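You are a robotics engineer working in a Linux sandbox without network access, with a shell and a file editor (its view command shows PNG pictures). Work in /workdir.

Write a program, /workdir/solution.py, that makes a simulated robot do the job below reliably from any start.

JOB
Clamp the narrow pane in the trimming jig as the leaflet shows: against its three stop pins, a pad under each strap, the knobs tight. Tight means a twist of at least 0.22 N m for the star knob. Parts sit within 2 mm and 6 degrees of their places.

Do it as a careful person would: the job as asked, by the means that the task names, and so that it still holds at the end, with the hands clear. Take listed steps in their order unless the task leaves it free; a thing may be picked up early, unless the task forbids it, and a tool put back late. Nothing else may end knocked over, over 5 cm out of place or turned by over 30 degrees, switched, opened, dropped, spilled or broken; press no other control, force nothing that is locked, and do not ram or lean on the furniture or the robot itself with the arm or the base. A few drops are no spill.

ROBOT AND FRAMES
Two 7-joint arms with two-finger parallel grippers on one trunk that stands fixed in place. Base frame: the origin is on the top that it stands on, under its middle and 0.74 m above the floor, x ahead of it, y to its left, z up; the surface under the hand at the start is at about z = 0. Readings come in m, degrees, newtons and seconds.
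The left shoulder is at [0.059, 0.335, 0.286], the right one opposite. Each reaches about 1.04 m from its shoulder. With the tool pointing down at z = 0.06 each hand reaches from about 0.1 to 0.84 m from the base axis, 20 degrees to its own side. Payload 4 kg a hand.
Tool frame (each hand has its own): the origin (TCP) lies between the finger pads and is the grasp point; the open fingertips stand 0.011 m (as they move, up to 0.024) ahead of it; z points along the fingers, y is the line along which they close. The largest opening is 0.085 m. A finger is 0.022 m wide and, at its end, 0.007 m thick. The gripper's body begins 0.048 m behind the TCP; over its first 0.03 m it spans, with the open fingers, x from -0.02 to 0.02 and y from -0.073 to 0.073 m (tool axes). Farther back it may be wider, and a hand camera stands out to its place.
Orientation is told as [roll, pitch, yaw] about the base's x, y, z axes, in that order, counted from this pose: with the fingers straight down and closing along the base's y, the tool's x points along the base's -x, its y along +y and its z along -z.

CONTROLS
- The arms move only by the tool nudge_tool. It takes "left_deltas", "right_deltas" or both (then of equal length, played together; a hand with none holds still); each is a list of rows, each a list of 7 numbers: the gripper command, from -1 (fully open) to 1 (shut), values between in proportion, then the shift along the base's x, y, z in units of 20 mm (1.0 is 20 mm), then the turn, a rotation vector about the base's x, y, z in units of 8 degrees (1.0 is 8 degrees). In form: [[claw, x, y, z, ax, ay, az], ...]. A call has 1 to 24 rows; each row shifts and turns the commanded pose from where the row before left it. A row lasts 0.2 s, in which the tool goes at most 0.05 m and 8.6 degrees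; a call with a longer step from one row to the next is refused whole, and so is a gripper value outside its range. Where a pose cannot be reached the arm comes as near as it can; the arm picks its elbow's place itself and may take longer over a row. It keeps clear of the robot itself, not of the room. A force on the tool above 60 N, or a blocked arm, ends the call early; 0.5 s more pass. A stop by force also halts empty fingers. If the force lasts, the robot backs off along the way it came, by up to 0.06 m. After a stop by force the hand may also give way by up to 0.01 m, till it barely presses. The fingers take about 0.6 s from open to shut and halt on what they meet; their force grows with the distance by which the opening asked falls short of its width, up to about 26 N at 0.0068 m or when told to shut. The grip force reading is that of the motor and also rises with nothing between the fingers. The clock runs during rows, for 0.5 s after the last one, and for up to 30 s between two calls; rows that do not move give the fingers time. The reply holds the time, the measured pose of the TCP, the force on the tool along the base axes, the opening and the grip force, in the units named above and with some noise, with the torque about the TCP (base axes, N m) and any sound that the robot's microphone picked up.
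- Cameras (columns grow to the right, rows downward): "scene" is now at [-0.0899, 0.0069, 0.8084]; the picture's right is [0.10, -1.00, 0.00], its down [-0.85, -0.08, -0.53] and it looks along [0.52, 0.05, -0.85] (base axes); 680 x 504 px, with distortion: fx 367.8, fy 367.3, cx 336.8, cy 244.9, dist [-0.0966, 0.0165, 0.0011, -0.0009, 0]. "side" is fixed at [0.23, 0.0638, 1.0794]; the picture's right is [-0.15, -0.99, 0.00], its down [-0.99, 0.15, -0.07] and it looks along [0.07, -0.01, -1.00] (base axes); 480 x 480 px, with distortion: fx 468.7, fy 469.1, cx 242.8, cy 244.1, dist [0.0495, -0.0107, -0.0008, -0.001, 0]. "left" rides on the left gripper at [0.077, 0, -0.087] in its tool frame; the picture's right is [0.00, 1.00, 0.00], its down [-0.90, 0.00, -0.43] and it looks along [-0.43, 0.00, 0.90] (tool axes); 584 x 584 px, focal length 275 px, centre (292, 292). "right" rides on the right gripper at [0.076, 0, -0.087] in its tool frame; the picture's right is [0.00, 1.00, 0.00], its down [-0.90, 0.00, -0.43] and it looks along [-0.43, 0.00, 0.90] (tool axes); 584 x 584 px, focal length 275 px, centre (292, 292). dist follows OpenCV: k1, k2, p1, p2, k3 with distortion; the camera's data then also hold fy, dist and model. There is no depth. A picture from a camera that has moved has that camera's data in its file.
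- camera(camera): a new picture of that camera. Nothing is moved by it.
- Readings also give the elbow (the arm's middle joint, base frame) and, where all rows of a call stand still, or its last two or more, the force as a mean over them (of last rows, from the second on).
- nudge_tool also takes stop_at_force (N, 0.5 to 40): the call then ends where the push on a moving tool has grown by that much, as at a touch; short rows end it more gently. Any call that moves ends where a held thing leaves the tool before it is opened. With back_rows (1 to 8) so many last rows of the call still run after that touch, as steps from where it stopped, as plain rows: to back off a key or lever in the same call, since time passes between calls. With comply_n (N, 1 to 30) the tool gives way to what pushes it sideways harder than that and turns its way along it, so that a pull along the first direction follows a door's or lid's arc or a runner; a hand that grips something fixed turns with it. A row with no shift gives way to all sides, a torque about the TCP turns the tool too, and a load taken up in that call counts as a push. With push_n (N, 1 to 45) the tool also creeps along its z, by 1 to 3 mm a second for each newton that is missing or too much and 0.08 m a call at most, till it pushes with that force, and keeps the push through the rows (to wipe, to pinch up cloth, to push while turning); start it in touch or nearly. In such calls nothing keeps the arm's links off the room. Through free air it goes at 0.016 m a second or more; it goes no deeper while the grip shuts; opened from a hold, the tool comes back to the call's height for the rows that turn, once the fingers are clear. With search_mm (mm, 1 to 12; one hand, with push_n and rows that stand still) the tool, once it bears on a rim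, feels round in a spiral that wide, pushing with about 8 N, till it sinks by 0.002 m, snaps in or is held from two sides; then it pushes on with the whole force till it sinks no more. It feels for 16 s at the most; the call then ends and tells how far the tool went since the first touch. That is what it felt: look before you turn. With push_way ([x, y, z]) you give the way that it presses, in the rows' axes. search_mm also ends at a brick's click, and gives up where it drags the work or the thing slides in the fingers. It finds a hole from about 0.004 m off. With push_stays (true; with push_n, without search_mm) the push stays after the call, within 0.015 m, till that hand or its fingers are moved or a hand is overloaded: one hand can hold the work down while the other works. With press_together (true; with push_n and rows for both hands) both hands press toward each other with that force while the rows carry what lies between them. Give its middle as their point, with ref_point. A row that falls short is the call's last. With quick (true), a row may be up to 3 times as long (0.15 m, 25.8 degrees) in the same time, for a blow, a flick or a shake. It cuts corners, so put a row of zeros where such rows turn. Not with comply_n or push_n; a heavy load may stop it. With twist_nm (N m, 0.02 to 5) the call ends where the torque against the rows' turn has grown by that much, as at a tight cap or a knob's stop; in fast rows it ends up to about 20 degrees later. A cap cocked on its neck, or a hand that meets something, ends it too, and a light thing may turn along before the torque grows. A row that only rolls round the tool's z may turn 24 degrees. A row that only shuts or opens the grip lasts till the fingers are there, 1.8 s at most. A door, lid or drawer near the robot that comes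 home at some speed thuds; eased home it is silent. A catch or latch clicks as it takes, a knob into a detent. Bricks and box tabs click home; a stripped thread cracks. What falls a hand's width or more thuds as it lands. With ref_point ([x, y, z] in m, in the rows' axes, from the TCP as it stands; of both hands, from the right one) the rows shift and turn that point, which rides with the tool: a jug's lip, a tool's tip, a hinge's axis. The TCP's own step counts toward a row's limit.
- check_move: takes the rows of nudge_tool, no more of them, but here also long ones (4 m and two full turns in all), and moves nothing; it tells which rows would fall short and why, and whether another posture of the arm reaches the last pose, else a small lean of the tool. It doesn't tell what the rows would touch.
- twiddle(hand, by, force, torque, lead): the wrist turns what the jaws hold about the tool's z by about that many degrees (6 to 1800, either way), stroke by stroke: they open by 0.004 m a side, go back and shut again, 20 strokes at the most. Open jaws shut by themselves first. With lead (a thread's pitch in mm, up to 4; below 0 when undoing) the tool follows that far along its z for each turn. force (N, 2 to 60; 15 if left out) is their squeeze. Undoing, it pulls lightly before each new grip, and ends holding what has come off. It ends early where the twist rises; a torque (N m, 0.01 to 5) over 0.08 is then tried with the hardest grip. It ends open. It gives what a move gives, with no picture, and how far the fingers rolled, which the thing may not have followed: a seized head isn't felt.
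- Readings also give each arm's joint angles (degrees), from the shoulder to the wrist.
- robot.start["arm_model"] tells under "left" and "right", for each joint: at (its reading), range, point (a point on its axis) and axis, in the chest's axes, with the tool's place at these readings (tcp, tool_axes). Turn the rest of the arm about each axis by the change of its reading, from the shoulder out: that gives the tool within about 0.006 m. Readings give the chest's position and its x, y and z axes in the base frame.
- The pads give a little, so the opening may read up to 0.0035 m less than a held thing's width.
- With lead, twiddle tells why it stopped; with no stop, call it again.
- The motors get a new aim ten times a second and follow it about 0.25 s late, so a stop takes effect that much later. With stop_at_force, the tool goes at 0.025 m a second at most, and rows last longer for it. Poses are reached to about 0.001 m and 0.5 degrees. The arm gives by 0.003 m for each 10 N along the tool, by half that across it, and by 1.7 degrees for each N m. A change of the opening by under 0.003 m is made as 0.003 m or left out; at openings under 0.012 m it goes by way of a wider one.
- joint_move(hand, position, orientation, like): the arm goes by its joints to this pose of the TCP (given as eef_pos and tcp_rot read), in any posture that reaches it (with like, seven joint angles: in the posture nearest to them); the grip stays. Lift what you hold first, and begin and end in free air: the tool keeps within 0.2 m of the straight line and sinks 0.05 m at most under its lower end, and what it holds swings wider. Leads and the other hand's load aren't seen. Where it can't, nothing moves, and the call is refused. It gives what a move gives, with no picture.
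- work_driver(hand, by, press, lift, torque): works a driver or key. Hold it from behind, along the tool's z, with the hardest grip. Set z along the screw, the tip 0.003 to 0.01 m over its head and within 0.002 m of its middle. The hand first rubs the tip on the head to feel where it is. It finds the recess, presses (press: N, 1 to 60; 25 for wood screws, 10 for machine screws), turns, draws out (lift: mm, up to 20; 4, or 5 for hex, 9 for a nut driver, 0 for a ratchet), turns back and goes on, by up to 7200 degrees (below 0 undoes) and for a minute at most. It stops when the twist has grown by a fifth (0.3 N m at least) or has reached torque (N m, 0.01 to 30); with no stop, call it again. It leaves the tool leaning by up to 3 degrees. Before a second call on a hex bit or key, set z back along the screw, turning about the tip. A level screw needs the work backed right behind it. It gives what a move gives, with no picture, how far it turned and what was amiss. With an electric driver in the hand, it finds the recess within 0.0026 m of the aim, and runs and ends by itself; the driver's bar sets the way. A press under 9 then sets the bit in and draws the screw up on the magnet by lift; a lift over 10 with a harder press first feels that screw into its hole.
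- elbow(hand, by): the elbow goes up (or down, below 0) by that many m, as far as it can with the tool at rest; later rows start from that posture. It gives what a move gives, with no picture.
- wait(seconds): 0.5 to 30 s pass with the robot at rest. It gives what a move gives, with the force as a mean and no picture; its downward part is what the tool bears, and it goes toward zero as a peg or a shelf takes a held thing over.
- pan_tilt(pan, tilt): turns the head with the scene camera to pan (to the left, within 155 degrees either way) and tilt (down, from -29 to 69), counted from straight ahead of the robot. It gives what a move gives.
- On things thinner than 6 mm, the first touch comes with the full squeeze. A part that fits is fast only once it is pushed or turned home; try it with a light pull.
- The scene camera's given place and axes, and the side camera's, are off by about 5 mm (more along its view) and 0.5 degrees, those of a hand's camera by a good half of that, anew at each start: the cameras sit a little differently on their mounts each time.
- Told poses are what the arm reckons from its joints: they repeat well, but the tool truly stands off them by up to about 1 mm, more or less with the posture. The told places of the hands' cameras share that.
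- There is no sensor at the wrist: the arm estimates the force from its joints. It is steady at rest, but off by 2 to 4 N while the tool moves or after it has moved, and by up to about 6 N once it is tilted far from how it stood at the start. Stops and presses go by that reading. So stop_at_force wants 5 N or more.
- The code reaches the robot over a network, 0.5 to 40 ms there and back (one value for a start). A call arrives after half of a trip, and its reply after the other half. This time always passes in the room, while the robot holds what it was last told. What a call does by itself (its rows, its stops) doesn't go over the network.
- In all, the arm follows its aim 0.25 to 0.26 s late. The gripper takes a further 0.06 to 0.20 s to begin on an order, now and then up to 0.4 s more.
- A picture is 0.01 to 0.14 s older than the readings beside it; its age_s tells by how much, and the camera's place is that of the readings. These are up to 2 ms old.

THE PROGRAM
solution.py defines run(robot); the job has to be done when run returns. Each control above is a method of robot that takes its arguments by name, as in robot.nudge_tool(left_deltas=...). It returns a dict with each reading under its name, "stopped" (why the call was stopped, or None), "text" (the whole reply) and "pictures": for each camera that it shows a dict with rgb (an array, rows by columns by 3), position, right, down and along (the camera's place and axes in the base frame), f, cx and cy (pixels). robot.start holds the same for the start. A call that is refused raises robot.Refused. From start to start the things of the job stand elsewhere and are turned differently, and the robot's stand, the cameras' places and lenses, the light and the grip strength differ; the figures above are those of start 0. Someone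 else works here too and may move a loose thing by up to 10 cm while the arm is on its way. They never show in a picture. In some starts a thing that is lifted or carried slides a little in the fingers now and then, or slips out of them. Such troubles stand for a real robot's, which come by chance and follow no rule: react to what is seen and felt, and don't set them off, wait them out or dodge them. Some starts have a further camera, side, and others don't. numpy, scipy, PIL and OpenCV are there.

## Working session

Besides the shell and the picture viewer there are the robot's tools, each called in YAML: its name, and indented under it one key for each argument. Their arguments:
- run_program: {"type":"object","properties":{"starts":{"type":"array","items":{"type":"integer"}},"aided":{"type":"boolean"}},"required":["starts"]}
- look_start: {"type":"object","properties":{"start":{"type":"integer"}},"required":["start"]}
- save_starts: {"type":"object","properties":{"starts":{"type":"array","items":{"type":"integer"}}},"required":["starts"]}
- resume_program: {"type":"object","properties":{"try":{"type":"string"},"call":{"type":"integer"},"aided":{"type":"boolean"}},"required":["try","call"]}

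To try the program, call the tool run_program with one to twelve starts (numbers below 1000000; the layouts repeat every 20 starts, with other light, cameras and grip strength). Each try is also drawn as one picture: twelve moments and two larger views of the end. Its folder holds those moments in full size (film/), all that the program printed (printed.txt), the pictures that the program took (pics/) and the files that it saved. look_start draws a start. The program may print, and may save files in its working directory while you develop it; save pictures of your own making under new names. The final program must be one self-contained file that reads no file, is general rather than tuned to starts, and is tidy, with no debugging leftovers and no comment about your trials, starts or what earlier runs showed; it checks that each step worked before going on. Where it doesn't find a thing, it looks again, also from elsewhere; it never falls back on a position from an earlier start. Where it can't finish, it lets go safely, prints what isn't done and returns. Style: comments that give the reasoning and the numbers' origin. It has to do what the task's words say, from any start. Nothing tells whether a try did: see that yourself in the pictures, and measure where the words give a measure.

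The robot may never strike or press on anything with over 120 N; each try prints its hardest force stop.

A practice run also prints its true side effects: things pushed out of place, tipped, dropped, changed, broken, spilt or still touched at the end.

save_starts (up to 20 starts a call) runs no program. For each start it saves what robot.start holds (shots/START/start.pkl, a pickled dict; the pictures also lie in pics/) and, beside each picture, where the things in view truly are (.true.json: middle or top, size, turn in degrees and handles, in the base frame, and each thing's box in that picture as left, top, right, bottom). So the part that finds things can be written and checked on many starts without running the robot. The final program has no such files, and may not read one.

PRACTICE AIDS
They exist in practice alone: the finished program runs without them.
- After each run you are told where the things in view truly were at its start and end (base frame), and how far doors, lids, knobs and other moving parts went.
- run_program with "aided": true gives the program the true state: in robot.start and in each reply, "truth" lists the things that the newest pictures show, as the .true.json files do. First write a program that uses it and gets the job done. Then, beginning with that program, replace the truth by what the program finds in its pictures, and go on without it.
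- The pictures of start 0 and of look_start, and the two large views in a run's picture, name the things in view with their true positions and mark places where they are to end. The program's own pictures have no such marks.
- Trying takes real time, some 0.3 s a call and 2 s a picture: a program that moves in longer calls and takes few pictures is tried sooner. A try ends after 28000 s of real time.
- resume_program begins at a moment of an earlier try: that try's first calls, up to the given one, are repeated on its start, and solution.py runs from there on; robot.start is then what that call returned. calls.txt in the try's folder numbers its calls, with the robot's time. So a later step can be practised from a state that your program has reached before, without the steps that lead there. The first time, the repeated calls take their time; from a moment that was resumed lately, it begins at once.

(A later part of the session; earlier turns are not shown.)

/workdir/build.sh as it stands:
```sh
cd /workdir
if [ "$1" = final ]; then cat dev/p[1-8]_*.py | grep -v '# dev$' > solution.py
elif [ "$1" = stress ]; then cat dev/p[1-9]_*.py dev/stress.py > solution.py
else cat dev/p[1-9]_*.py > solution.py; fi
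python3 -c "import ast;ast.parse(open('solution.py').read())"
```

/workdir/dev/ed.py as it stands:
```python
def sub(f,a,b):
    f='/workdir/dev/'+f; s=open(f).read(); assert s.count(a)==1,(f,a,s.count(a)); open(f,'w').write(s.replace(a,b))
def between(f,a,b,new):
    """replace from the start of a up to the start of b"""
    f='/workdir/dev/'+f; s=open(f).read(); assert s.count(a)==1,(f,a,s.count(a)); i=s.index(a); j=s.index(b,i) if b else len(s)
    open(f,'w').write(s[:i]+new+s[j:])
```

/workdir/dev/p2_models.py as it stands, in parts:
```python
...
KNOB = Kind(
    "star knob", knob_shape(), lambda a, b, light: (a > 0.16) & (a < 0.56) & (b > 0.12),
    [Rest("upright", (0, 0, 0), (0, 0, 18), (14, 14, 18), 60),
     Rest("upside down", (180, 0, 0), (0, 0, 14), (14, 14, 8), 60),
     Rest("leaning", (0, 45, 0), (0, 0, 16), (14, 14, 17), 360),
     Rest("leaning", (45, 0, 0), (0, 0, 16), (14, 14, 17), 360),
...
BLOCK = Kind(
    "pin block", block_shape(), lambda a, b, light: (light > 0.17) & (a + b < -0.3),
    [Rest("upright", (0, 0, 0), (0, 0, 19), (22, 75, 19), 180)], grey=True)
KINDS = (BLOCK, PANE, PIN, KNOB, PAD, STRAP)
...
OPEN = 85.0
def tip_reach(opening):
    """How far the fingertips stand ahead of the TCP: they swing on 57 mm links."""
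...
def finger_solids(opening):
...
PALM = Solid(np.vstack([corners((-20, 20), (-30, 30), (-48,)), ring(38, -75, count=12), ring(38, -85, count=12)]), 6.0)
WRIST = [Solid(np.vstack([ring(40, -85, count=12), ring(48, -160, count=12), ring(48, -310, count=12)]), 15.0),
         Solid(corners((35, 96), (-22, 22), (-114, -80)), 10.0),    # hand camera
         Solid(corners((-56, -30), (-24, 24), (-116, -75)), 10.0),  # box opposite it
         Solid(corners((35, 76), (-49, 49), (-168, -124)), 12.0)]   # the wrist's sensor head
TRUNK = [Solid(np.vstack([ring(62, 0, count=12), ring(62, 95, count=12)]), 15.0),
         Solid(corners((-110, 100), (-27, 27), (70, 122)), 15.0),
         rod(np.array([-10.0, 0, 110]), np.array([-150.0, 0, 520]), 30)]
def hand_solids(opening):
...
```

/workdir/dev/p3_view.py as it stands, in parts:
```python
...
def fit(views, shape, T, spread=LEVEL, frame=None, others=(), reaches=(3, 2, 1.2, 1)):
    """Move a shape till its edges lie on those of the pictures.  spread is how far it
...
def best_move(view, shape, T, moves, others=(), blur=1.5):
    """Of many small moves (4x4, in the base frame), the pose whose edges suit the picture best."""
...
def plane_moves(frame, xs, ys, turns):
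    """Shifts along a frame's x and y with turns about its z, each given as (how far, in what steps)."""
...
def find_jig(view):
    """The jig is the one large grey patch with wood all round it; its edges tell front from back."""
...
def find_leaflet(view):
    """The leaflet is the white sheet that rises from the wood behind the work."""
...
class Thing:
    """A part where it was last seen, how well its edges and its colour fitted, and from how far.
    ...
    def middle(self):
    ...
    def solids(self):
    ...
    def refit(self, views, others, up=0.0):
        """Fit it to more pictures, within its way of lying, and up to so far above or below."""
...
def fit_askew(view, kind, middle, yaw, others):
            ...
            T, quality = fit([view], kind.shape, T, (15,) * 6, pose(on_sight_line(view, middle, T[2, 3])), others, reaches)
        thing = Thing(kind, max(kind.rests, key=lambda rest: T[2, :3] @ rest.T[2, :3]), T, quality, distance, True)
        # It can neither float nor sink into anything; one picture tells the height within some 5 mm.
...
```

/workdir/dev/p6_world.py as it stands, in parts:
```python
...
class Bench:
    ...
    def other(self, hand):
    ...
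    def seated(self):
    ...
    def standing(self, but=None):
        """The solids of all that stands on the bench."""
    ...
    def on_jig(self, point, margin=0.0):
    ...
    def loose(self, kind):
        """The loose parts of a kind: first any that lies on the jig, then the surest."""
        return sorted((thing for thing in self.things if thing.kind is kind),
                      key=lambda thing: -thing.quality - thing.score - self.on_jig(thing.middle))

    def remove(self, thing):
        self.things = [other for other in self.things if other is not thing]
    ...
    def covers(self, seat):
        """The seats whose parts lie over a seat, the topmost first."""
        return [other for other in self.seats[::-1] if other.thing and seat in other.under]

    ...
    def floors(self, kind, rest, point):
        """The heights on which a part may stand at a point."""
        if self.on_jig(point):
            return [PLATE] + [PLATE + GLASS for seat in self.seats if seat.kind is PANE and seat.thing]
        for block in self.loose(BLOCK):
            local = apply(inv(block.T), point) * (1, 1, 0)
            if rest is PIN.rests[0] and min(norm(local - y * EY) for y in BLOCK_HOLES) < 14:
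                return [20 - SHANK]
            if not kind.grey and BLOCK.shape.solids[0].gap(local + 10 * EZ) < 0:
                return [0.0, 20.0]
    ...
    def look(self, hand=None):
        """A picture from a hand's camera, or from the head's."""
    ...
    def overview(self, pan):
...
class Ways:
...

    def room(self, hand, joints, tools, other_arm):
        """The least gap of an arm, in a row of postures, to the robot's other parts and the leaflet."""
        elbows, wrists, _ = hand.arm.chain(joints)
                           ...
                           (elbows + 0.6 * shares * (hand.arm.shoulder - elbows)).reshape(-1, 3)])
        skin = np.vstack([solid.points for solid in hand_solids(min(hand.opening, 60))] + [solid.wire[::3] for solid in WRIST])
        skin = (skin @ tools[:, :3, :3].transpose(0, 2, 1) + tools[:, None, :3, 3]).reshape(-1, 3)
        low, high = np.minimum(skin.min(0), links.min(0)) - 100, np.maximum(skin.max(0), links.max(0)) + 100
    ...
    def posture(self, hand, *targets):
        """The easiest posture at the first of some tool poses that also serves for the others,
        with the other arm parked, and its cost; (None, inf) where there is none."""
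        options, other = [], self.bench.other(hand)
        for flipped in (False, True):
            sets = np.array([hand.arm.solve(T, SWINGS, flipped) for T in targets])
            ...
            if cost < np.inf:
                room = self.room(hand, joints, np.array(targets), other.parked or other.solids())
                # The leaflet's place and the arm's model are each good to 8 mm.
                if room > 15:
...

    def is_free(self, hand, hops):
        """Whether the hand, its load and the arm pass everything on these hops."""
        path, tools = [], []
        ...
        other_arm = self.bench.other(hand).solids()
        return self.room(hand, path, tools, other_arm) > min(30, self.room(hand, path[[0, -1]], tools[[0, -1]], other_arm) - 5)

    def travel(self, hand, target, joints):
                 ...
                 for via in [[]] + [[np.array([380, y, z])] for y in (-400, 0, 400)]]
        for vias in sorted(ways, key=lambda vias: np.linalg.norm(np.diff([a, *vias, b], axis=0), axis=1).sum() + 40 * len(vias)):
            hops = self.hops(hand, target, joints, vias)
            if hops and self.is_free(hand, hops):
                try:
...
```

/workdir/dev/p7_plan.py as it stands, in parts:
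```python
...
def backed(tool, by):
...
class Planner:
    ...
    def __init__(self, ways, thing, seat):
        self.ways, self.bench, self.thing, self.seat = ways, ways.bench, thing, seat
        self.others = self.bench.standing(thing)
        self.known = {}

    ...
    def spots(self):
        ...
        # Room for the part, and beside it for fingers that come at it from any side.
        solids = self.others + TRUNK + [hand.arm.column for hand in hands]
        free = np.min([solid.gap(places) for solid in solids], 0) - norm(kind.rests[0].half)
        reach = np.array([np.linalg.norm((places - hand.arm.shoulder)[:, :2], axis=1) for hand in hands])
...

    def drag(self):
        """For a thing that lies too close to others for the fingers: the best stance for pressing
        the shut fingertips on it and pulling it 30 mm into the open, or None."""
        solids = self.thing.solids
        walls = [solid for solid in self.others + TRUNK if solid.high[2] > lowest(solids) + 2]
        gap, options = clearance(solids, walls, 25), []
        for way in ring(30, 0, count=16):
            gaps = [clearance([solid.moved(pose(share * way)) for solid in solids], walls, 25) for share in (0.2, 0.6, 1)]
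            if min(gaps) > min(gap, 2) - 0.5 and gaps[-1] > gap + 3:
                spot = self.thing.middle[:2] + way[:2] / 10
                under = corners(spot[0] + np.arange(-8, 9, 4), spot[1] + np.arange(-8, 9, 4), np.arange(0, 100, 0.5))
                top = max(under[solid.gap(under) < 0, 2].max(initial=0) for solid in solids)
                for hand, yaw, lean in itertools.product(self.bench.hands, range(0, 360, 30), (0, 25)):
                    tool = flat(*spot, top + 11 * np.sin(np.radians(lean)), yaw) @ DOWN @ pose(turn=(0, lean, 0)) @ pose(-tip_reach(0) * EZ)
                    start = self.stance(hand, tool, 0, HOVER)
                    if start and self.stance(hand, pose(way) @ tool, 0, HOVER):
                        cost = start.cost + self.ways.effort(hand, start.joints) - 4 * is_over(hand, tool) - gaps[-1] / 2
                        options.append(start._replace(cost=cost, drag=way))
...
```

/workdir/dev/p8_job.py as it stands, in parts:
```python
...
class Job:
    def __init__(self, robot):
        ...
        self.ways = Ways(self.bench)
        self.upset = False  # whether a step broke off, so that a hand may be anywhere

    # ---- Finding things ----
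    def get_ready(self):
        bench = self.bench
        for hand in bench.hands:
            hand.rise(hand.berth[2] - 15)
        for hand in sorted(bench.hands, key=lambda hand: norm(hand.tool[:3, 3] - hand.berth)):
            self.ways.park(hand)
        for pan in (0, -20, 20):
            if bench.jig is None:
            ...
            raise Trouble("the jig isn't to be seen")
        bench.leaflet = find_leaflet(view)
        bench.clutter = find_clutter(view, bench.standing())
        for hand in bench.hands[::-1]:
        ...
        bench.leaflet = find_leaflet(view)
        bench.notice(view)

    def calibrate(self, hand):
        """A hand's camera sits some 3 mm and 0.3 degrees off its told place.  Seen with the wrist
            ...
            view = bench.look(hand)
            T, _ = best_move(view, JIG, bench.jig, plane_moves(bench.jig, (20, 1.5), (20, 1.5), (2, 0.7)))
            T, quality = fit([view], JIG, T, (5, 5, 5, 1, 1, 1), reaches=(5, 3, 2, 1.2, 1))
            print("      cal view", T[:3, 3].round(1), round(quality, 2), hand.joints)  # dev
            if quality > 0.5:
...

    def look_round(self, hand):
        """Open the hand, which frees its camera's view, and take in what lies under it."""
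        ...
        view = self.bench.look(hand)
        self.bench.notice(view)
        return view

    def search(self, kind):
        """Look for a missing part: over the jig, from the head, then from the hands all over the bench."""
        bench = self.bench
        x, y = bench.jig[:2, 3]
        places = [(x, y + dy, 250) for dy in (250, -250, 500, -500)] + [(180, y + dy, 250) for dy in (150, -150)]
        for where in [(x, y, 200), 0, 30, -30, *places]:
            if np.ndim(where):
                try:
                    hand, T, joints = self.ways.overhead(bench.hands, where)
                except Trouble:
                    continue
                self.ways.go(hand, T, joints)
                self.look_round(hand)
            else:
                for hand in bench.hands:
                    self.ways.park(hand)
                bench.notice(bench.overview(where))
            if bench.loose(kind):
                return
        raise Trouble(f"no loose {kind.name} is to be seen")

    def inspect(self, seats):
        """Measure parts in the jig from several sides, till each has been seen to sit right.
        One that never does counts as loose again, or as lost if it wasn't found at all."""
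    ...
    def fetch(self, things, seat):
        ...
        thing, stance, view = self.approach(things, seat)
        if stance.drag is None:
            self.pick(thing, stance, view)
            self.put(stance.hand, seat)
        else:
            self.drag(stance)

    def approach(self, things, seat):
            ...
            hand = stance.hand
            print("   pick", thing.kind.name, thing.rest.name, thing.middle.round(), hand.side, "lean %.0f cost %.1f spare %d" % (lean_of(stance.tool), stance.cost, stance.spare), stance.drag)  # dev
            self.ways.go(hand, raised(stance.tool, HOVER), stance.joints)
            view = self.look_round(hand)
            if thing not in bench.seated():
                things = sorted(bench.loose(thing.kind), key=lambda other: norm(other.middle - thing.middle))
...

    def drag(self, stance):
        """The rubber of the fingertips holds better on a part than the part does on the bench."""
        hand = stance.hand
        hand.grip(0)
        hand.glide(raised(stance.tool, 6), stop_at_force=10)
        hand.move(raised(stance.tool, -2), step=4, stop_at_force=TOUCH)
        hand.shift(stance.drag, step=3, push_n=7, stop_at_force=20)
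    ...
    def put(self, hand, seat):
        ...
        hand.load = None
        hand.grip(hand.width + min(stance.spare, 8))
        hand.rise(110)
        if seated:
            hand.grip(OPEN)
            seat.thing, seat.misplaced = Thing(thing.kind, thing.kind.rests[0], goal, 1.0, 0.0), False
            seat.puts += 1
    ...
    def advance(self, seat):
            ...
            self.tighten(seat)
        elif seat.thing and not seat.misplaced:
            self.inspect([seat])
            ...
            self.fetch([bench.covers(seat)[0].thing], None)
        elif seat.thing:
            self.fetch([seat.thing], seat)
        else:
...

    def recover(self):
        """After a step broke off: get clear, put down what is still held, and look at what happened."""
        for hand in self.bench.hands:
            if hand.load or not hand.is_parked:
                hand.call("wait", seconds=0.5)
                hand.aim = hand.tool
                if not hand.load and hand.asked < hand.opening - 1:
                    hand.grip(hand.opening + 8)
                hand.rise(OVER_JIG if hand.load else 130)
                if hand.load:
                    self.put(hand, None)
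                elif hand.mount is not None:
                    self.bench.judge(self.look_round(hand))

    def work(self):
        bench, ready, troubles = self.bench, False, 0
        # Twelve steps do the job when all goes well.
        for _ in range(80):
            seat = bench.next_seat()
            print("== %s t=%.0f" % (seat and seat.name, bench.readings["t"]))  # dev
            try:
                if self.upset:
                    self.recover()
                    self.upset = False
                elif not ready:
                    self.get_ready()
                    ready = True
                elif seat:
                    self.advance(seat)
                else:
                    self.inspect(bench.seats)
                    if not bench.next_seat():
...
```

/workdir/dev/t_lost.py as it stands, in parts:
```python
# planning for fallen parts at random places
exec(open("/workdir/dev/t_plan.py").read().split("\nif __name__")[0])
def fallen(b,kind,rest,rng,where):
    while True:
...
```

```bash
cd /workdir/dev; cat > /tmp/d.py <<'EOF'
import sys; sys.argv=['x']
exec(open('/workdir/dev/t_lost.py').read().split("\nif __name__")[0])
kind=KNOB; rests=KNOB.rests[1:6]; seed=7
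rng=np.random.default_rng(seed); job,b=world(seed%20); rest=rests[rng.integers(len(rests))]
seats=[s for s in b.seats if s.kind is kind]; seat=seats[rng.integers(len(seats))]
for s in b.seats[:b.seats.index(seat)]:
    if b.loose(s.kind): b.remove(b.loose(s.kind)[0])
    s.thing=Thing(s.kind,s.kind.rests[0],b.jig@s.pose,1,0)
t=fallen(b,kind,rest,rng,'bench'); b.things.append(t)
try: chain(job,seat,t)
except Trouble as e: print(e)
h=[h for h in b.hands if h.load][0]
p,_=Planner(job.ways,t,seat).put(h); tg=raised(p.tool,59)
print(h.joints,p.joints,h.tool,tg,b.leaflet[:3,3])
a,bb=h.tool[:3,3],tg[:3,3]
for vias in ([],[np.array([420,100,150.])],[np.r_[a[:2],230],np.r_[bb[:2],230]],[np.array([320,-100,180.])]):
    hops=job.ways.hops(h,tg,p.joints,vias)
    print(vias, hops is not None)
    if hops:
        for T,j in hops: print('   ',T[:3,3].round(),round(lean_of(T)),j.round(), job.ways.room(h,j[None],T[None],b.other(h).solids()))
        print([job.ways.is_free(h,hops[i:i+2]) for i in range(len(hops)-1)])
EOF
python3 /tmp/d.py
```

```text
the right arm found no free way to [200.  12.  89.]
[  65.53   79.31  -15.27   29.86   78.69   74.66 -102.37] [  88.66   70.01   26.66   62.92   -3.6   107.56 -154.14] [[  0.49  -0.16   0.86 581.1 ]
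 [ -0.08  -0.99  -0.13 289.14]
 [  0.87   0.    -0.5   88.89]
 [  0.     0.     0.     1.  ]] [[ -0.    -1.    -0.   200.  ]
 [ -0.5    0.    -0.87  12.27]
 [  0.87  -0.    -0.5   88.89]
 [  0.     0.     0.     1.  ]] [539.56  20.37   0.  ]
[] True
    [581. 289.  89.] 60 [  66.   79.  -15.   30.   79.   75. -102.] 27.820568106575564
    [454. 197.  89.] 54 [  73.   74.   -5.   40.   55.   91. -120.] 66.3747369191174
    [327. 105.  89.] 54 [  81.   73.   16.   44.   20.  105. -137.] 44.31312947266807
    [200.  12.  89.] 60 [  89.   70.   27.   63.   -4.  108. -154.] 34.873670269458316
[np.False_, np.True_, np.True_]
[array([420., 100., 150.])] True
    [581. 289.  89.] 60 [  66.   79.  -15.   30.   79.   75. -102.] 27.820568106575564
    [501. 195. 119.] 55 [  70.   69.   -5.   48.   60.   83. -115.] 67.87934257823571
    [420. 100. 150.] 53 [  74.   62.    6.   55.   39.   93. -128.] 95.43449598370606
    [310.  56. 119.] 55 [  81.   67.   16.   55.   17.  104. -141.] 64.85924011787016
    [200.  12.  89.] 60 [  89.   70.   27.   63.   -4.  108. -154.] 34.873670269458316
[np.False_, np.True_, np.True_, np.True_]
[array([581.1 , 289.14, 230.  ]), array([200.  ,  12.27, 230.  ])] False
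[array([ 320., -100.,  180.])] True
    [581. 289.  89.] 60 [  66.   79.  -15.   30.   79.   75. -102.] 27.820568106575564
    [494. 159. 119.] 56 [  69.   62.   -6.   66.   64.   75. -113.] 73.02066492204733
    [407.  30. 150.] 53 [  77.   50.    7.   85.   45.   75. -123.] 93.42456970488422
    [ 320. -100.  180.] 53 [  78.   40.    8.  102.   34.   80. -133.] 122.01111071095207
    [260. -44. 134.] 56 [  86.   55.   18.   83.   14.   92. -144.] 72.0652164677418
    [200.  12.  89.] 60 [  89.   70.   27.   63.   -4.  108. -154.] 34.873670269458316
[np.False_, np.True_, np.True_, np.True_, np.True_]
```

```bash
cd /workdir/dev; cat > /tmp/e3.py <<'EOF'
exec(open('/workdir/dev/ed.py').read())
sub('p6_world.py','''        for vias in sorted(ways,''','''        # A leaning hand may have to back out from beside the leaflet first, or to come in there last.
        out, back = [a - 100 * hand.tool[:3, 2]], [b - 100 * target[:3, 2]]
        ways += [out, back, out + back]
        for vias in sorted(ways,''')
EOF
python3 /tmp/e3.py; python3 t_lost.py knob 12345 bench 7 8;  export OMP_NUM_THREADS=1 OPENBLAS_NUM_THREADS=1
(timeout 500 python3 t_lost.py pin 1 bench 24 90 )> /tmp/a.txt 2>&1 & (timeout 300 python3 t_lost.py knob 0123 jig 0 30; timeout 200 python3 t_lost.py pad 0 jig 0 20 ) > /tmp/b.txt 2>&1; wait; wc -l /tmp/a.txt /tmp/b.txt; grep -h '!!\|drag' /tmp/a.txt /tmp/b.txt
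```

```text
7 right star knob on its side [597. 287.  17.] jig [242. 287.] 3s !!the right arm found no free way to [200.  12.  89.]
  63 /tmp/a.txt
  50 /tmp/b.txt
 113 total
47 end stop pin on its side [522. -36.   9.] jig [167. -36.] 3s dragR0 | dragR0 | !!no hand can get at the stop pin
70 left stop pin on its side [ 506. -185.    9.] jig [ 151. -185.] 16s dragR0 | R0/0 w18>[216.  24.] tilt90 | R44/45 w18
75 left stop pin on its side [615. 262.   9.] jig [260. 362.] 0s !!no hand can get at the stop pin
1 right star knob upside down [356.  59.  28.] jig [51.  9.] 4s dragL0 | L30/59 w34>[ 363. -239.] tilt90 | R29/59 w34
14 right star knob upright [400.  -8.  38.] jig [45. -8.] 2s dragR0 | R0/0 w34
19 left star knob leaning [ 407. -260.   37.] jig [ 52. -10.] 1s !!no hand can get at the star knob
24 left star knob upside down [399. -22.  28.] jig [ 44. -22.] 7s dragR0 | R29/60 w34>[523. -51.] tilt90 | R29/59 w34
19 right pad upright [ 407. -260.   31.] jig [ 52. -10.] 2s dragR0 | R0/0 w40
```

```bash
cd /workdir/dev; cat >> /tmp/d.py <<'EOF'
print('----')
vias=[a-100*h.tool[:3,2]]
hops=job.ways.hops(h,tg,p.joints,vias)
for T,j in hops: print('   ',T[:3,3].round(),round(lean_of(T)),j.round(), job.ways.room(h,j[None],T[None],b.other(h).solids()))
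print([job.ways.is_free(h,hops[i:i+2]) for i in range(len(hops)-1)], job.ways.is_free(h,hops))
for sh in np.linspace(0,1,6):
    j=hops[0][1]+sh*(hops[1][1]-hops[0][1]); T=h.arm.chain(j)[2]; print(T[0,:3,3].round(), job.ways.room(h,j[None],T,b.other(h).solids()))
EOF
python3 /tmp/d.py | sed -n '/----/,$p'
cat > /tmp/d2.py <<'EOF'
import sys; A=sys.argv[1:]; sys.argv=['x']
exec(open('/workdir/dev/t_lost.py').read().split("\nif __name__")[0])
kind={k.name.split()[-1]:k for k in KINDS}[A[0]]; rests=[kind.rests[int(c)] for c in A[1]]; where=A[2]; seed=int(A[3])
rng=np.random.default_rng(seed); job,b=world(seed%20); rest=rests[rng.integers(len(rests))]
seats=[s for s in b.seats if s.kind is kind]; seat=seats[rng.integers(len(seats))]
for s in b.seats[:b.seats.index(seat)]:
    if b.loose(s.kind): b.remove(b.loose(s.kind)[0])
    s.thing=Thing(s.kind,s.kind.rests[0],b.jig@s.pose,1,0)
t=fallen(b,kind,rest,rng,where); b.things.append(t)
try: chain(job,seat,t)
except Trouble as e: print(e)
print(t.middle,t.T[:3,2],'leaflet',b.leaflet[:3,3],heading(b.leaflet[:,0]),'jig',b.jig[:3,3],[ (x.kind.name,x.middle.round()) for x in b.things if norm(x.middle-t.middle)<120], [c.points.mean(0).round() for c in b.clutter])
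P=Planner(job.ways,t,seat)
for tool,w,c in grips_on(t):
    for h in b.hands:
        j,cost=job.ways.posture(h,backed(tool,HOVER),tool)
        body=[s.moved(tool) for s in [PALM]+WRIST]
        if cost<20: print(h.side,w,round(lean_of(tool)),tool[2,:2].round(2),'cost %.1f'%cost,'body %.0f'%clearance(body,P.others,14),'fing %.1f'%clearance([s.moved(tool) for s in finger_solids(round(w+5))],P.others,6),bool(P.stance(h,tool,w,HOVER)))
EOF
python3 /tmp/d2.py pin 1 bench 47 | head -40; python3 /tmp/d2.py pin 1 bench 75 | head -30
```

```text
----
no hand can get at the stop pin
[505.56 -11.75   9.  ] [0.8  0.61 0.  ] leaflet [539.56  20.37   0.  ] -2.0 jig [355.   0.  20.] [('stop pin', array([506., -12.,   9.]))] [array([ 712., -484.,   35.]), array([684., 466.,  35.])]
left 34 45 [ 0.71 -0.  ] cost 8.4 body -4 fing 1.6 False
right 34 45 [ 0.71 -0.  ] cost 2.4 body -4 fing 1.6 False
left 34 60 [ 0.87 -0.  ] cost 12.2 body -11 fing -7.2 False
right 34 60 [ 0.87 -0.  ] cost 2.7 body -11 fing -7.2 False
no hand can get at the stop pin
[615.25 261.55   9.  ] [ 0.9  -0.44  0.  ] leaflet [503.87  -1.41   0.  ] 5.0 jig [ 355. -100.   20.] [('stop pin', array([615., 262.,   9.]))] [array([686., 373.,  35.])]
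left 34 60 [ 0.87 -0.  ] cost 4.2 body -34 fing -21.2 False
left 34 30 [-0.5  0. ] cost 2.3 body -21 fing 6.0 False
left 34 45 [ 0.71 -0.  ] cost 2.1 body -30 fing -7.7 False
left 34 60 [ 0.87 -0.  ] cost 4.1 body -35 fing -24.9 FalseTraceback (most recent call last):
  File "/tmp/d.py", line 25, in <module>
    for T,j in hops: print('   ',T[:3,3].round(),round(lean_of(T)),j.round(), job.ways.room(h,j[None],T[None],b.other(h).solids()))
               ^^^^
TypeError: 'NoneType' object is not iterable
```

```bash
cd /workdir/dev; cat > /tmp/e4.py <<'EOF'
exec(open('/workdir/dev/ed.py').read())
sub('p6_world.py','''    def room(self, hand, joints, tools, other_arm):
        """The least gap of an arm, in a row of postures, to the robot's other parts and the leaflet."""''','''    def room(self, hand, joints, tools, other_arm, fingers=True):
        """The least gap of an arm, in a row of postures, to the robot's other parts and the leaflet."""''')
sub('p6_world.py','''        skin = np.vstack([solid.points for solid in hand_solids(min(hand.opening, 60))] + [solid.wire[::3] for solid in WRIST])
''','''        solids = hand_solids(min(hand.opening, 60)) if fingers else [PALM] + WRIST
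        skin = np.vstack([solid.points for solid in solids] + [solid.wire[::3] for solid in WRIST])
''')
sub('p6_world.py','''        with the other arm parked, and its cost; (None, inf) where there is none."""
        options, other = [], self.bench.other(hand)
''','''        with the other arm parked, and its cost; (None, inf) where there is none.  At the others
        the fingers are at their work, and it is for the caller to see to their room."""
        options, other = [], self.bench.other(hand)
        other_arm, targets = other.parked or other.solids(), np.array(targets)
''')
sub('p6_world.py','''                room = self.room(hand, joints, np.array(targets), other.parked or other.solids())
''','''                room = min(self.room(hand, joints[k:k + 1], targets[k:k + 1], other_arm, k == 0) for k in range(len(targets)))
''')
sub('p6_world.py','''    def is_free(self, hand, hops):
        """Whether the hand, its load and the arm pass everything on these hops."""''','''    def is_free(self, hand, hops, room):
        """Whether the hand, its load and the arm pass everything on these hops, the arm with so much room."""''')
sub('p6_world.py','other_arm) > min(30, self.room(','other_arm) > min(room, self.room(')
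sub('p6_world.py','''        for vias in sorted(ways, key=lambda vias: np.linalg.norm(np.diff([a, *vias, b], axis=0), axis=1).sum() + 40 * len(vias)):
            hops = self.hops(hand, target, joints, vias)
            if hops and self.is_free(hand, hops):''','''        ways.sort(key=lambda vias: np.linalg.norm(np.diff([a, *vias, b], axis=0), axis=1).sum() + 40 * len(vias))
        for room, vias in itertools.product((30, 14), ways):
            hops = self.hops(hand, target, joints, vias)
            if hops and self.is_free(hand, hops, room):''')
sub('p7_plan.py','''        self.others = self.bench.standing(thing)
''','''        self.others = self.bench.standing(thing) + TRUNK + [hand.arm.column for hand in self.bench.hands]
''')
sub('p7_plan.py','''        solids = self.others + TRUNK + [hand.arm.column for hand in hands]
        free = np.min([solid.gap(places) for solid in solids], 0)''','''        free = np.min([solid.gap(places) for solid in self.others], 0)''')
between('p7_plan.py','    def drag(self):','                spot = self.thing.middle[:2] + way','''    def drag(self):
        """For a thing that lies too close to others for the fingers: the best stance for pressing the shut
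        fingertips on it and pulling it 30 mm, away from them and towards a free place, or None."""
        solids, options = self.thing.solids, []
        walls = [solid for solid in self.others if solid.high[2] > lowest(solids) + 2]

        def gap(way):
            return clearance([solid.moved(pose(way)) for solid in solids], walls, 25)

        def merit(way):
            return gap(way) - min((norm((self.thing.middle + way)[:2] - spot) for spot in self.spots), default=0) / 4

        for way in ring(30, 0, count=16):
            gain = merit(way) - merit(0 * way)
            if gain > 2 and min(gap(share * way) for share in (0.2, 0.6, 1)) > min(gap(0 * way), 2) - 0.5:
''')
sub('p7_plan.py','- gaps[-1] / 2','- gain / 2')
EOF
python3 /tmp/e4.py;  export OMP_NUM_THREADS=1 OPENBLAS_NUM_THREADS=1; python3 t_lost.py knob 12345 bench 7 8; python3 t_lost.py pin 1 bench 47 48; python3 t_lost.py pin 1 bench 75 76; python3 t_lost.py knob 0123 jig 19 20; sed -n '/def drag/,/return cheapest/p' p7_plan.py
```

```text
7 right star knob on its side [597. 287.  17.] jig [242. 287.] 4s R59/59 w34>[200.  12.] tilt90 | L29/59 w34
47 end stop pin on its side [522. -36.   9.] jig [167. -36.] 20s dragR0 | R0/0 w18>[358. 200.] tilt90 | L29/60 w18>[380. 200.] tilt0 | L0/0 w18
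75 left stop pin on its side [615. 262.   9.] jig [260. 362.] 1s !!no hand can get at the stop pin
19 left star knob leaning [ 407. -260.   37.] jig [ 52. -10.] 2s dragR0 | R0/44 w34
    def drag(self):
        """For a thing that lies too close to others for the fingers: the best stance for pressing the shut
        fingertips on it and pulling it 30 mm, away from them and towards a free place, or None."""
        solids, options = self.thing.solids, []
        walls = [solid for solid in self.others if solid.high[2] > lowest(solids) + 2]

        def gap(way):
            return clearance([solid.moved(pose(way)) for solid in solids], walls, 25)

        def merit(way):
            return gap(way) - min((norm((self.thing.middle + way)[:2] - spot) for spot in self.spots), default=0) / 4

        for way in ring(30, 0, count=16):
            gain = merit(way) - merit(0 * way)
            if gain > 2 and min(gap(share * way) for share in (0.2, 0.6, 1)) > min(gap(0 * way), 2) - 0.5:
                spot = self.thing.middle[:2] + way[:2] / 10
                under = corners(spot[0] + np.arange(-8, 9, 4), spot[1] + np.arange(-8, 9, 4), np.arange(0, 100, 0.5))
                top = max(under[solid.gap(under) < 0, 2].max(initial=0) for solid in solids)
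                for hand, yaw, lean in itertools.product(self.bench.hands, range(0, 360, 30), (0, 25)):
                    tool = flat(*spot, top + 11 * np.sin(np.radians(lean)), yaw) @ DOWN @ pose(turn=(0, lean, 0)) @ pose(-tip_reach(0) * EZ)
                    start = self.stance(hand, tool, 0, HOVER)
                    if start and self.stance(hand, pose(way) @ tool, 0, HOVER):
                        cost = start.cost + self.ways.effort(hand, start.joints) - 4 * is_over(hand, tool) - gain / 2
                        options.append(start._replace(cost=cost, drag=way))
        return cheapest(options)
```

```bash
cd /workdir/dev; cat >> /tmp/d2.py <<'EOF'
print(P.spots, clearance(t.solids,P.others,60), apply(inv(b.leaflet),t.middle))
for h,yaw,lean in itertools.product(b.hands[:1],range(0,360,30),(0,25,40)):
    tool = flat(*t.middle[:2], 18 + 11 * np.sin(np.radians(lean)), yaw) @ DOWN @ pose(turn=(0, lean, 0)) @ pose(-tip_reach(0) * EZ)
    j,cost=job.ways.posture(h,backed(tool,HOVER),tool); body=[s.moved(tool) for s in [PALM]+WRIST]
    print(yaw,lean,round(cost,1),round(clearance(body,P.others,40)),bool(P.stance(h,tool,0,HOVER)),end=' | ')
EOF
python3 /tmp/d2.py pin 1 bench 75 | tail -3
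```

```text
left 34 60 [ 0.87 -0.  ] cost 4.1 body -35 fing -24.9 False
[array([200.,   0.]), array([300., 100.]), array([200.,  80.]), array([200., -80.]), array([420., 320.])] 27.884871296466144 [133.87 252.25   9.  ]
0 0 inf -8 False | 0 25 inf -11 False | 0 40 inf -3 False | 30 0 inf -19 False | 30 25 inf -7 False | 30 40 inf -5 False | 60 0 inf -31 False | 60 25 inf -8 False | 60 40 2.7 -5 False | 90 0 inf -48 False | 90 25 inf -4 False | 90 40 0.8 -5 False | 120 0 inf -32 False | 120 25 inf -8 False | 120 40 2.0 20 True | 150 0 inf -26 False | 150 25 inf -2 False | 150 40 inf 19 False | 180 0 inf -8 False | 180 25 inf -9 False | 180 40 inf 7 False | 210 0 inf -8 False | 210 25 inf -25 False | 210 40 inf -23 False | 240 0 inf -19 False | 240 25 inf -43 False | 240 40 inf -50 False | 270 0 inf -18 False | 270 25 inf -52 False | 270 40 inf -65 False | 300 0 inf -21 False | 300 25 inf -43 False | 300 40 inf -45 False | 330 0 inf -12 False | 330 25 inf -25 False | 330 40 inf -25 False | 
```

```bash
cd /workdir/dev; cat > /tmp/e5.py <<'EOF'
exec(open('/workdir/dev/ed.py').read())
sub('p7_plan.py','range(0, 360, 30), (0, 25)):','range(0, 360, 30), (0, 20, 40)):')
# --- world
sub('p6_world.py','''        if self.on_jig(point):
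            return [PLATE] + [PLATE + GLASS for seat in self.seats if seat.kind is PANE and seat.thing]
''','''        if self.on_jig(point):
            # One that slips out of the fingers just over its seat falls into it.
            seats = [seat for seat in self.seats if seat.kind is kind and rest is kind.rests[0] and not seat.thing
                     and norm((apply(inv(self.jig @ seat.pose), point))[:2]) < 20]
            return list({PLATE, *(PLATE + seat.pose[2, 3] for seat in seats),
                         *(PLATE + GLASS for seat in self.seats if seat.kind is PANE and seat.thing)})
''')
sub('p6_world.py','''    def remove(self, thing):''','''    def missing(self, kind):
        """How many of the parts of a kind that the job needs are nowhere known."""
        return sum(seat.kind is kind and not seat.thing for seat in self.seats) - len(self.loose(kind))

    def stray(self):
        """The topmost loose part that lies on the jig, if any does."""
        return max((thing for thing in self.things if self.on_jig(thing.middle)), key=lambda thing: thing.middle[2], default=None)

    def remove(self, thing):''')
# --- view
sub('p3_view.py','''        thing = Thing(kind, max(kind.rests,''','''        if not kind.rests[0].period:  # a round part is spun like one that lies on its side
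            T = T @ flat(0, 0, 0, heading(-T[2]))
        thing = Thing(kind, max(kind.rests,''')
# --- job
sub('p8_job.py','''        self.upset = False  # whether a step broke off, so that a hand may be anywhere
''','''        self.upset = False  # whether a step broke off, so that a hand may be anywhere
        self.taken = None   # the kind of the part that a hand went for last, till it is put down
''')
between('p8_job.py','        for pan in (0, -20, 20):','        bench.leaflet = find_leaflet(view)\n        bench.clutter','''        bench.jig = None
        for pan in (0, -20, 20):
            view = bench.overview(pan)
            bench.jig = find_jig(view)
            if bench.jig is not None:
                break
        else:
            raise Trouble("the jig isn't to be seen")
''')
between('p8_job.py','            T, _ = best_move(view, JIG, bench.jig, plane_moves(bench.jig, (20, 1.5)','            print("      cal view"','''            moves = plane_moves(bench.jig, (20, 1.5), (20, 1.5), (2, 0.7))
            guesses = (best_move(view, JIG, raised(bench.jig, dz), moves)[0] for dz in (-5, 0, 5))
            T, quality = max((fit([view], JIG, T, (5, 5, 5, 1, 1, 1), reaches=(5, 3, 2, 1.2, 1)) for T in guesses),
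                             key=lambda found: found[1])
''')
sub('p8_job.py','''    def look_round(self, hand):''','''    def look_round(self, hand, wanted):''')
sub('p8_job.py','''        self.bench.notice(view)
        return view
''','''        self.bench.notice(view, wanted)
        return view
''')
between('p8_job.py','    def search(self, kind):','    def inspect(','''    def search(self, kind):
        """Look for a missing part: over the jig, from the head, then from the hands all over the bench."""
        bench, missing = self.bench, self.bench.missing(kind)
        x, y = bench.jig[:2, 3]
        places = [(x, y + dy, 250) for dy in (250, -250, 500, -500)] + [(180, y + dy, 250) for dy in (150, -150)]
        round_jig = [(x + dx, y + dy, 150) for dx in (-50, 70) for dy in (-100, 100)]
        for where in [(x, y, 200), 0, 30, -30, *places, *round_jig]:
            if np.ndim(where):
                try:
                    hand, T, joints = self.ways.overhead(bench.hands, where)
                except Trouble:
                    continue
                self.ways.go(hand, T, joints)
                self.look_round(hand, kind)
            else:
                for hand in bench.hands:
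                    self.ways.park(hand)
                bench.notice(bench.overview(where))
            if bench.missing(kind) < missing:
                return
        raise Trouble(f"a {kind.name} is nowhere to be seen")

''')
sub('p8_job.py','''            self.ways.go(hand, raised(stance.tool, HOVER), stance.joints)
            view = self.look_round(hand)
''','''            self.ways.go(hand, backed(stance.tool, HOVER), stance.joints)
            view = self.look_round(hand, thing.kind)
''')
sub('p8_job.py','''        if stance.drag is None:
            self.pick(thing, stance, view)
            self.put(stance.hand, seat)
        else:
            self.drag(stance)
''','''        self.taken = thing.kind
        if stance.drag is None:
            self.pick(thing, stance, view)
            self.put(stance.hand, seat)
        else:
            self.drag(thing, stance)
        self.taken = None
''')
between('p8_job.py','    def drag(self, stance):','        hand.grip(0)\n        hand.glide(hand.aim)\n','''    def drag(self, thing, stance):
        """The rubber of the fingertips holds better on a part than the part does on the bench."""
        hand = stance.hand
        hand.grip(0)
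        hand.glide(raised(stance.tool, 6), stop_at_force=10)
        hand.move(raised(stance.tool, -2), step=4, stop_at_force=TOUCH)
        print("      pressed", (hand.tool - stance.tool)[:3, 3].round(1), hand.reading("wrist_force"))  # dev
        hand.shift(stance.drag, step=3, push_n=7, push_way=[0, 0, -1], stop_at_force=20)
        print("      dragged", (hand.tool - stance.tool)[:3, 3].round(1), hand.reading("wrist_force"))  # dev
        self.bench.remove(thing)
        hand.rise(110)
        self.look_round(hand, thing.kind)

    def pick(self, thing, stance, high):
        """Take up a thing that the hand has just seen in the view high."""
        bench, hand, kind, grasp = self.bench, stance.hand, thing.kind, inv(stance.tool) @ thing.T
        hand.grip(stance.width + stance.spare)
        hand.glide(backed(stance.tool, 25), stop_at_force=10)
        # A second picture from just above it gives its height too, and shows that it is still there.
        views, others = [high, bench.look(hand)], bench.standing(thing)
        T = thing.T  # dev
        thing.refit(views, others, 0.5)
        if thing.quality < 0.5 and thing not in bench.seated():
            thing.askew = True
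            thing.refit(views, others)
        print("      two views", (thing.T - T)[:3, 3].round(2), round(thing.quality, 2), thing.T[:3, 3].round(1), round(heading(thing.T[:, 0]), 1), "ASKEW %.0f" % angle_between(thing.T[:3, 2], EZ) if thing.askew else "")  # dev
        if thing.quality < 0.5:
            bench.remove(thing)
            raise Trouble(f"the {kind.name} isn't where it seemed to be")
        target = thing.T @ inv(grasp)
        if thing.askew:
            target = min((tool for tool, _, _ in grips_on(thing)), default=target,
                         key=lambda tool: norm((tool - target)[:3, 3]) + norm(turn_of(tool @ inv(target))))
            hand.glide(backed(target, 25), stop_at_force=10)
        hand.glide(target, stop_at_force=TOUCH + 2)
        hand.settle(target, (0, 0, tip_reach(stance.width)), 0.6)
''')
sub('p8_job.py','''        hand.grip(hand.width + min(stance.spare, 8))
        hand.rise(110)
''','''        hand.grip(hand.width + min(stance.spare, 8))
        if abs(hand.aim[2, 1]) > 0.2:  # the part leans on the lower finger, which is drawn out from under it
            hand.glide(backed(hand.aim, 30))
        hand.rise(110)
''')
sub('p8_job.py','''        else:
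            self.look_round(hand)

    def insert(''','''        else:
            self.look_round(hand, thing.kind)

    def insert(''')
between('p8_job.py','        bench = self.bench\n        if seat.good:\n            self.tighten(seat)','        elif seat.thing and not seat.misplaced','''        bench, stray = self.bench, self.bench.stray()
        if stray:
            self.fetch([stray], seat if stray.kind is seat.kind and not (seat.thing or bench.covers(seat)) else None)
        elif seat.good:
            self.tighten(seat)
''')
between('p8_job.py','    def recover(self):','    def work(self):','''    def recover(self):
        """After a step broke off: get clear, put down what is still held, and look at what happened.
        A part that fell is found first, since it may lie in the way of the next step."""
        bench = self.bench
        for hand in bench.hands:
            if hand.load or not hand.is_parked:
                hand.call("wait", seconds=1.0)
                hand.aim = hand.tool
                if not hand.load and hand.asked < hand.opening - 1:
                    hand.grip(hand.opening + 8)
                hand.rise(OVER_JIG if hand.load else 130)
                if hand.load:
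                    self.put(hand, None)
                else:
                    bench.judge(self.look_round(hand, self.taken))
        kind, self.taken = self.taken, None
        if kind and bench.missing(kind) > 0:
            self.search(kind)

''')
sub('p8_job.py','''                if self.upset:
                    self.recover()
                    self.upset = False
                elif not ready:
                    self.get_ready()
                    ready = True
''','''                if not ready:
                    self.get_ready()
                    ready, self.upset = True, False
                elif self.upset:
                    self.recover()
                    self.upset = False
''')
sub('p8_job.py','''        bench.notice(view)

    # ---- Handling ----''','''        bench.notice(view, seat.kind)

    # ---- Handling ----''') if 0 else None
EOF
python3 /tmp/e5.py; cd ..; sh build.sh; grep -n "look_round(" solution.py
```

```text
1755:    def look_round(self, hand, wanted):
1778:                self.look_round(hand, kind)
1831:            view = self.look_round(hand, thing.kind)
1847:        self.look_round(hand, thing.kind)
1951:            self.look_round(hand, thing.kind)
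2071:                    bench.judge(self.look_round(hand, self.taken))
```

```bash
cd /workdir/dev; cat > /tmp/e6.py <<'EOF'
exec(open('/workdir/dev/ed.py').read())
between('p6_world.py','    def stray(self):','    def remove(self, thing):','''    def in_the_way(self, seat):
        """What has to go before a seat is worked on: loose parts on the jig, and parts that cover it; the topmost first."""
        strays = [thing for thing in self.things if thing.kind is not BLOCK and self.on_jig(thing.middle)]
        return sorted(strays + [cover.thing for cover in self.covers(seat)], key=lambda thing: -thing.middle[2])

''')
sub('p6_world.py','''        """The seats whose parts lie over a seat, the topmost first."""
        return [other for other in self.seats[::-1] if''','''        """The seats whose parts lie over a seat."""
        return [other for other in self.seats if''')
sub('p6_world.py','''        """The loose parts of a kind: first any that lies on the jig, then the surest."""
        return sorted((thing for thing in self.things if thing.kind is kind),
                      key=lambda thing: -thing.quality - thing.score - self.on_jig(thing.middle))''','''        """The loose parts of a kind, the surest first."""
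        return sorted((thing for thing in self.things if thing.kind is kind), key=lambda thing: -thing.quality - thing.score)''')
between('p8_job.py','        bench, stray = self.bench, self.bench.stray()','        elif seat.thing:\n','''        bench, obstacles = self.bench, self.bench.in_the_way(seat)
        if seat.thing and not (seat.good or seat.misplaced):
            self.inspect([seat])
        elif obstacles:
            wanted = len(obstacles) == 1 and obstacles[0].kind is seat.kind and not seat.thing
            self.fetch(obstacles[:1], seat if wanted else None)
        elif seat.good:
            self.tighten(seat)
''')
EOF
python3 /tmp/e6.py
cat > stress.py <<'EOF'

# ---- stress: drop loads on purpose (practice only) ----
_go = Ways.go
_drops = collections.Counter()
_rng = None
STRESS = dict(p=0.5, most=1, modes=['lift', 'lift', 'way', 'way', 'jig', 'tumble', 'tumble'])
def go(self, hand, target, joints):
    global _rng
    b = self.bench
    if _rng is None: _rng = np.random.default_rng(int(abs(b.robot.start['left_eef_pos'][0] * 1e4 + b.robot.start['right_eef_pos'][1] * 1e6)))
    start = hand.tool
    if hand.load and b.on_jig(target[:3, 3]) and norm((start - target)[:2, 3]) > 60:
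        key = hand.load.kind.name, sum(s.thing is not None for s in b.seats)
        _drops[key] += 1
        if _drops[key] <= STRESS['most'] and _rng.random() < STRESS['p']:
            mode = _rng.choice(STRESS['modes'])
            way = unit((target - start)[:3, 3] * (1, 1, 0)); v = _rng.uniform(0.3, 1.2)
            try:
                if mode == 'jig':
                    _go(self, hand, target, joints)
                    back = -way * _rng.uniform(20, 150) + np.r_[_rng.normal(0, 12, 2), 0]
                    hand.glide(pose(back - 30 * way) @ hand.aim @ flat(0, 0, 0, _rng.uniform(-25, 25)))
                elif mode == 'lift':
                    v = _rng.uniform(0, 0.3)
                else:
                    place = start[:3, 3] + _rng.uniform(0.1, 0.6) * (target - start)[:3, 3]; place[2] = max(place[2], 95)
                    _go(self, *self.overhead([hand], place))
                    if mode == 'tumble':
                        hand.glide(raised(hand.aim, 30) @ pose(turn=(_rng.uniform(-35, 35), _rng.uniform(-40, 50), 0)))
            except (Trouble, b.robot.Refused) as e:
                print('      stress skipped', e)
                if not hand.load: raise
                return _go(self, hand, target, joints)
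            name = hand.load.kind.name
            print('DROP', mode, name, hand.tool[:3, 3].round())
            claw = 1 - 2 * (hand.width + 14) / OPEN
            rows = [[1.0, *map(float, way * v), 0, 0, 0]] + [[float(claw), *map(float, way * v), 0, 0, 0]] * 3
            hand.load = None
            hand.call('nudge_tool', **{hand.side + '_deltas': rows})
            hand.aim = hand.tool; hand.asked = hand.opening
            raise Trouble(f'DROPPED {name}')
    _go(self, hand, target, joints)
Ways.go = go
EOF
cd ..; sh build.sh stress; sed -n '/    def advance/,/    def recover/p' dev/p8_job.py; export OMP_NUM_THREADS=1 OPENBLAS_NUM_THREADS=1; cd dev; python3 t_plan.py 0 1 2 3 4 5 6 7 8 9 > /tmp/a.txt & python3 t_plan.py 10 11 12 13 14 15 16 17 18 19 > /tmp/b.txt; wait; cat /tmp/a.txt /tmp/b.txt
```

```text
    def advance(self, seat):
        """Do the next thing that a seat needs."""
        bench, obstacles = self.bench, self.bench.in_the_way(seat)
        if seat.thing and not (seat.good or seat.misplaced):
            self.inspect([seat])
        elif obstacles:
            wanted = len(obstacles) == 1 and obstacles[0].kind is seat.kind and not seat.thing
            self.fetch(obstacles[:1], seat if wanted else None)
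        elif seat.good:
            self.tighten(seat)
        elif seat.thing:
            self.fetch([seat.thing], seat)
        else:
            if not bench.loose(seat.kind):
                self.search(seat.kind)
            self.fetch(bench.loose(seat.kind), seat)

    def recover(self):
0 [355. 100.] 7s 101 pin:L0/0(2,1) pin:L0/0(0,1) pin:L0/0(1,1) pane:R0/0(1,1) pad:R0/0(0,2) pad:L0/0(0,2) strap:L0/0(0,0) strap:L0/0(0,0) knob:L0/0(0,1) knob:L0/0(0,0)
1 [305.  50.] 10s 106 pin:R0/0(0,1) pin:R0/0(1,1) pin:R0/0(0,1) pane:R0/0(0,1) pad:R29/29(5,3)>STAGE[ 340. -130.] pad:R0/0(0,2) pad:L0/0(0,1) strap:L0/0(0,0) strap:L0/0(0,1) knob:L14/14(5,3) knob:L14/14(1,2)
2 [355.   0.] 7s 111 pin:L0/0(2,1) pin:L0/0(0,1) pin:L0/0(1,1) pane:R0/0(1,1) pad:L0/0(0,2) pad:L0/0(0,2) strap:L0/0(0,1) strap:L0/0(0,0) knob:R0/0(2,1) knob:R0/0(0,0)
3 [355.   0.] 8s 107 pin:L0/0(2,1) pin:L0/0(0,1) pin:L0/0(0,0) pane:R0/0(0,1) pad:R0/0(0,3) pad:L0/0(0,2) strap:L0/0(0,1) strap:L0/0(0,0) knob:L14/14(3,3) knob:R0/0(0,0)
4 [355.   0.] 5s 103 pin:L0/0(0,1) pin:L0/0(0,1) pin:L44/45(8,9) pane:R0/0(0,1) pad:R0/0(1,2) pad:L0/0(0,2) strap:L0/0(0,0) strap:L0/0(0,0) knob:L0/0(0,0) knob:L0/0(0,0)
5 [ 355. -150.] 4s 93 pin:L0/0(0,1) pin:L0/0(0,1) pin:L0/0(0,1) pane:L0/0(1,1) pad:L0/0(1,3) pad:R0/0(0,2) strap:R0/0(0,1) strap:R0/0(0,0) knob:R0/0(2,0) knob:R0/0(0,0)
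6 [355. 100.] 6s 104 pin:L0/0(0,1) pin:L0/0(0,1) pin:L0/0(0,1) pane:R14/14(1,2) pad:R0/0(0,3) pad:R0/0(0,2) strap:R0/0(0,0) strap:R0/0(1,0) knob:L14/14(5,3) knob:L0/0(0,0)
7 [355.   0.] 7s 124 pin:L0/0(1,1) pin:L0/0(1,1) pin:L0/0(0,0) pane:R0/0(2,1) pad:R14/14(4,4) pad:L0/0(0,2) strap:L0/0(0,0) strap:R0/0(0,1) knob:L14/14(4,2) knob:R0/0(0,0)
8 [ 305. -200.] 6s 97 pin:L0/0(0,1) pin:L0/0(1,1) pin:L0/0(0,1) pane:L0/0(2,0)>STAGE[220.  40.] pane:L0/0(0,1) pad:R44/44(9,8) pad:R29/29(5,7) strap:R0/0(1,1) strap:R0/0(0,1) knob:R0/0(0,0) knob:R0/0(0,1)
9 [355.   0.] 6s 118 pin:L0/0(0,1) pin:L0/0(0,1) pin:R0/0(0,1) pane:R0/0(0,1) pad:L0/0(0,2) pad:R0/0(1,2) strap:R0/0(0,1) strap:R0/0(0,1) knob:L0/0(1,0) knob:L0/0(0,0)
10 [355.   0.] 8s 110 pin:L0/0(1,1) pin:L0/0(0,1) pin:L0/0(0,1) pane:R0/0(0,1) pad:L0/0(2,2) pad:L0/0(3,2) strap:L0/0(0,0) strap:L0/0(0,0) knob:L14/14(2,2) knob:R0/0(0,0)
11 [355.   0.] 6s 123 pin:L0/0(0,1) pin:L0/0(0,1) pin:L0/0(0,1) pane:R0/0(0,1) pad:L0/0(0,2) pad:L0/0(0,2) strap:L0/0(1,1) strap:R0/0(0,0) knob:L14/14(2,2) knob:R0/0(0,0)
12 [355.   0.] 7s 110 pin:L0/0(0,1) pin:L0/0(0,0) pin:L0/0(0,1) pane:R0/0(0,1) pad:L0/0(0,3) pad:L0/0(0,3) strap:L0/0(0,1) strap:L0/0(0,0) knob:L14/14(1,2) knob:R0/0(0,0)
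13 [ 305. -200.] 7s 87 pin:L0/0(0,1) pin:L0/0(0,1) pin:L0/0(0,1) pane:L14/14(4,3) pad:L14/14(4,4) pad:R0/0(1,3) strap:R0/0(0,1) strap:R0/0(1,1) knob:R14/14(3,2) knob:R0/0(0,1)
14 [355.   0.] 6s 109 pin:L0/0(1,1) pin:L0/0(0,1) pin:L0/0(0,0) pane:R0/0(0,1) pad:L0/0(0,2) pad:L0/0(0,2) strap:L0/0(0,1) strap:L0/0(0,0) knob:L0/0(1,1) knob:R0/0(1,0)
15 [ 355. -100.] 5s 125 pin:L0/0(1,1) pin:R0/0(0,1) pin:R0/0(0,1) pane:R0/0(0,1) pad:L0/0(0,3) pad:R0/0(0,2) strap:R0/0(1,0) strap:R0/0(0,0) knob:L0/0(1,0) knob:R0/0(0,0)
16 [355.   0.] 15s 125 pin:R0/0(0,1) pin:L0/0(0,1) pin:L0/0(0,1) pane:R0/0(0,0) pad:L0/0(0,2) pad:L0/0(3,2) strap:L0/0(0,0) strap:L0/0(-14,1)>STAGE[ 452. -232.] strap:L0/0(0,1) knob:L0/0(0,0) knob:R0/0(0,0)
17 [ 355. -100.] 9s 123 pin:L0/0(0,1) pin:L0/0(0,1) pin:L0/0(0,0) pane:L29/29(6,4)>STAGE[240. 180.] pane:R0/0(0,1) pad:L0/0(0,2) pad:L0/0(3,2) strap:R0/0(0,0) strap:R0/0(0,0) knob:L0/0(2,0) knob:R14/14(2,2)
18 [355. 100.] 8s 103 pin:L0/0(0,1) pin:L0/0(0,1) pin:L0/0(2,1) pane:R0/0(1,0) pad:R0/0(2,2) pad:L0/0(0,2) strap:L0/0(0,0) strap:L0/0(1,0) knob:L14/14(3,3) knob:L0/0(0,1)
19 [ 355. -250.] 5s 90 pin:L0/0(0,1) pin:L0/0(0,1) pin:L0/0(0,1) pane:L0/0(0,1) pad:L0/0(5,2) pad:L14/14(4,2) strap:R0/0(0,0) strap:R0/0(0,1) knob:R14/14(3,2) knob:R0/0(0,0)
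```

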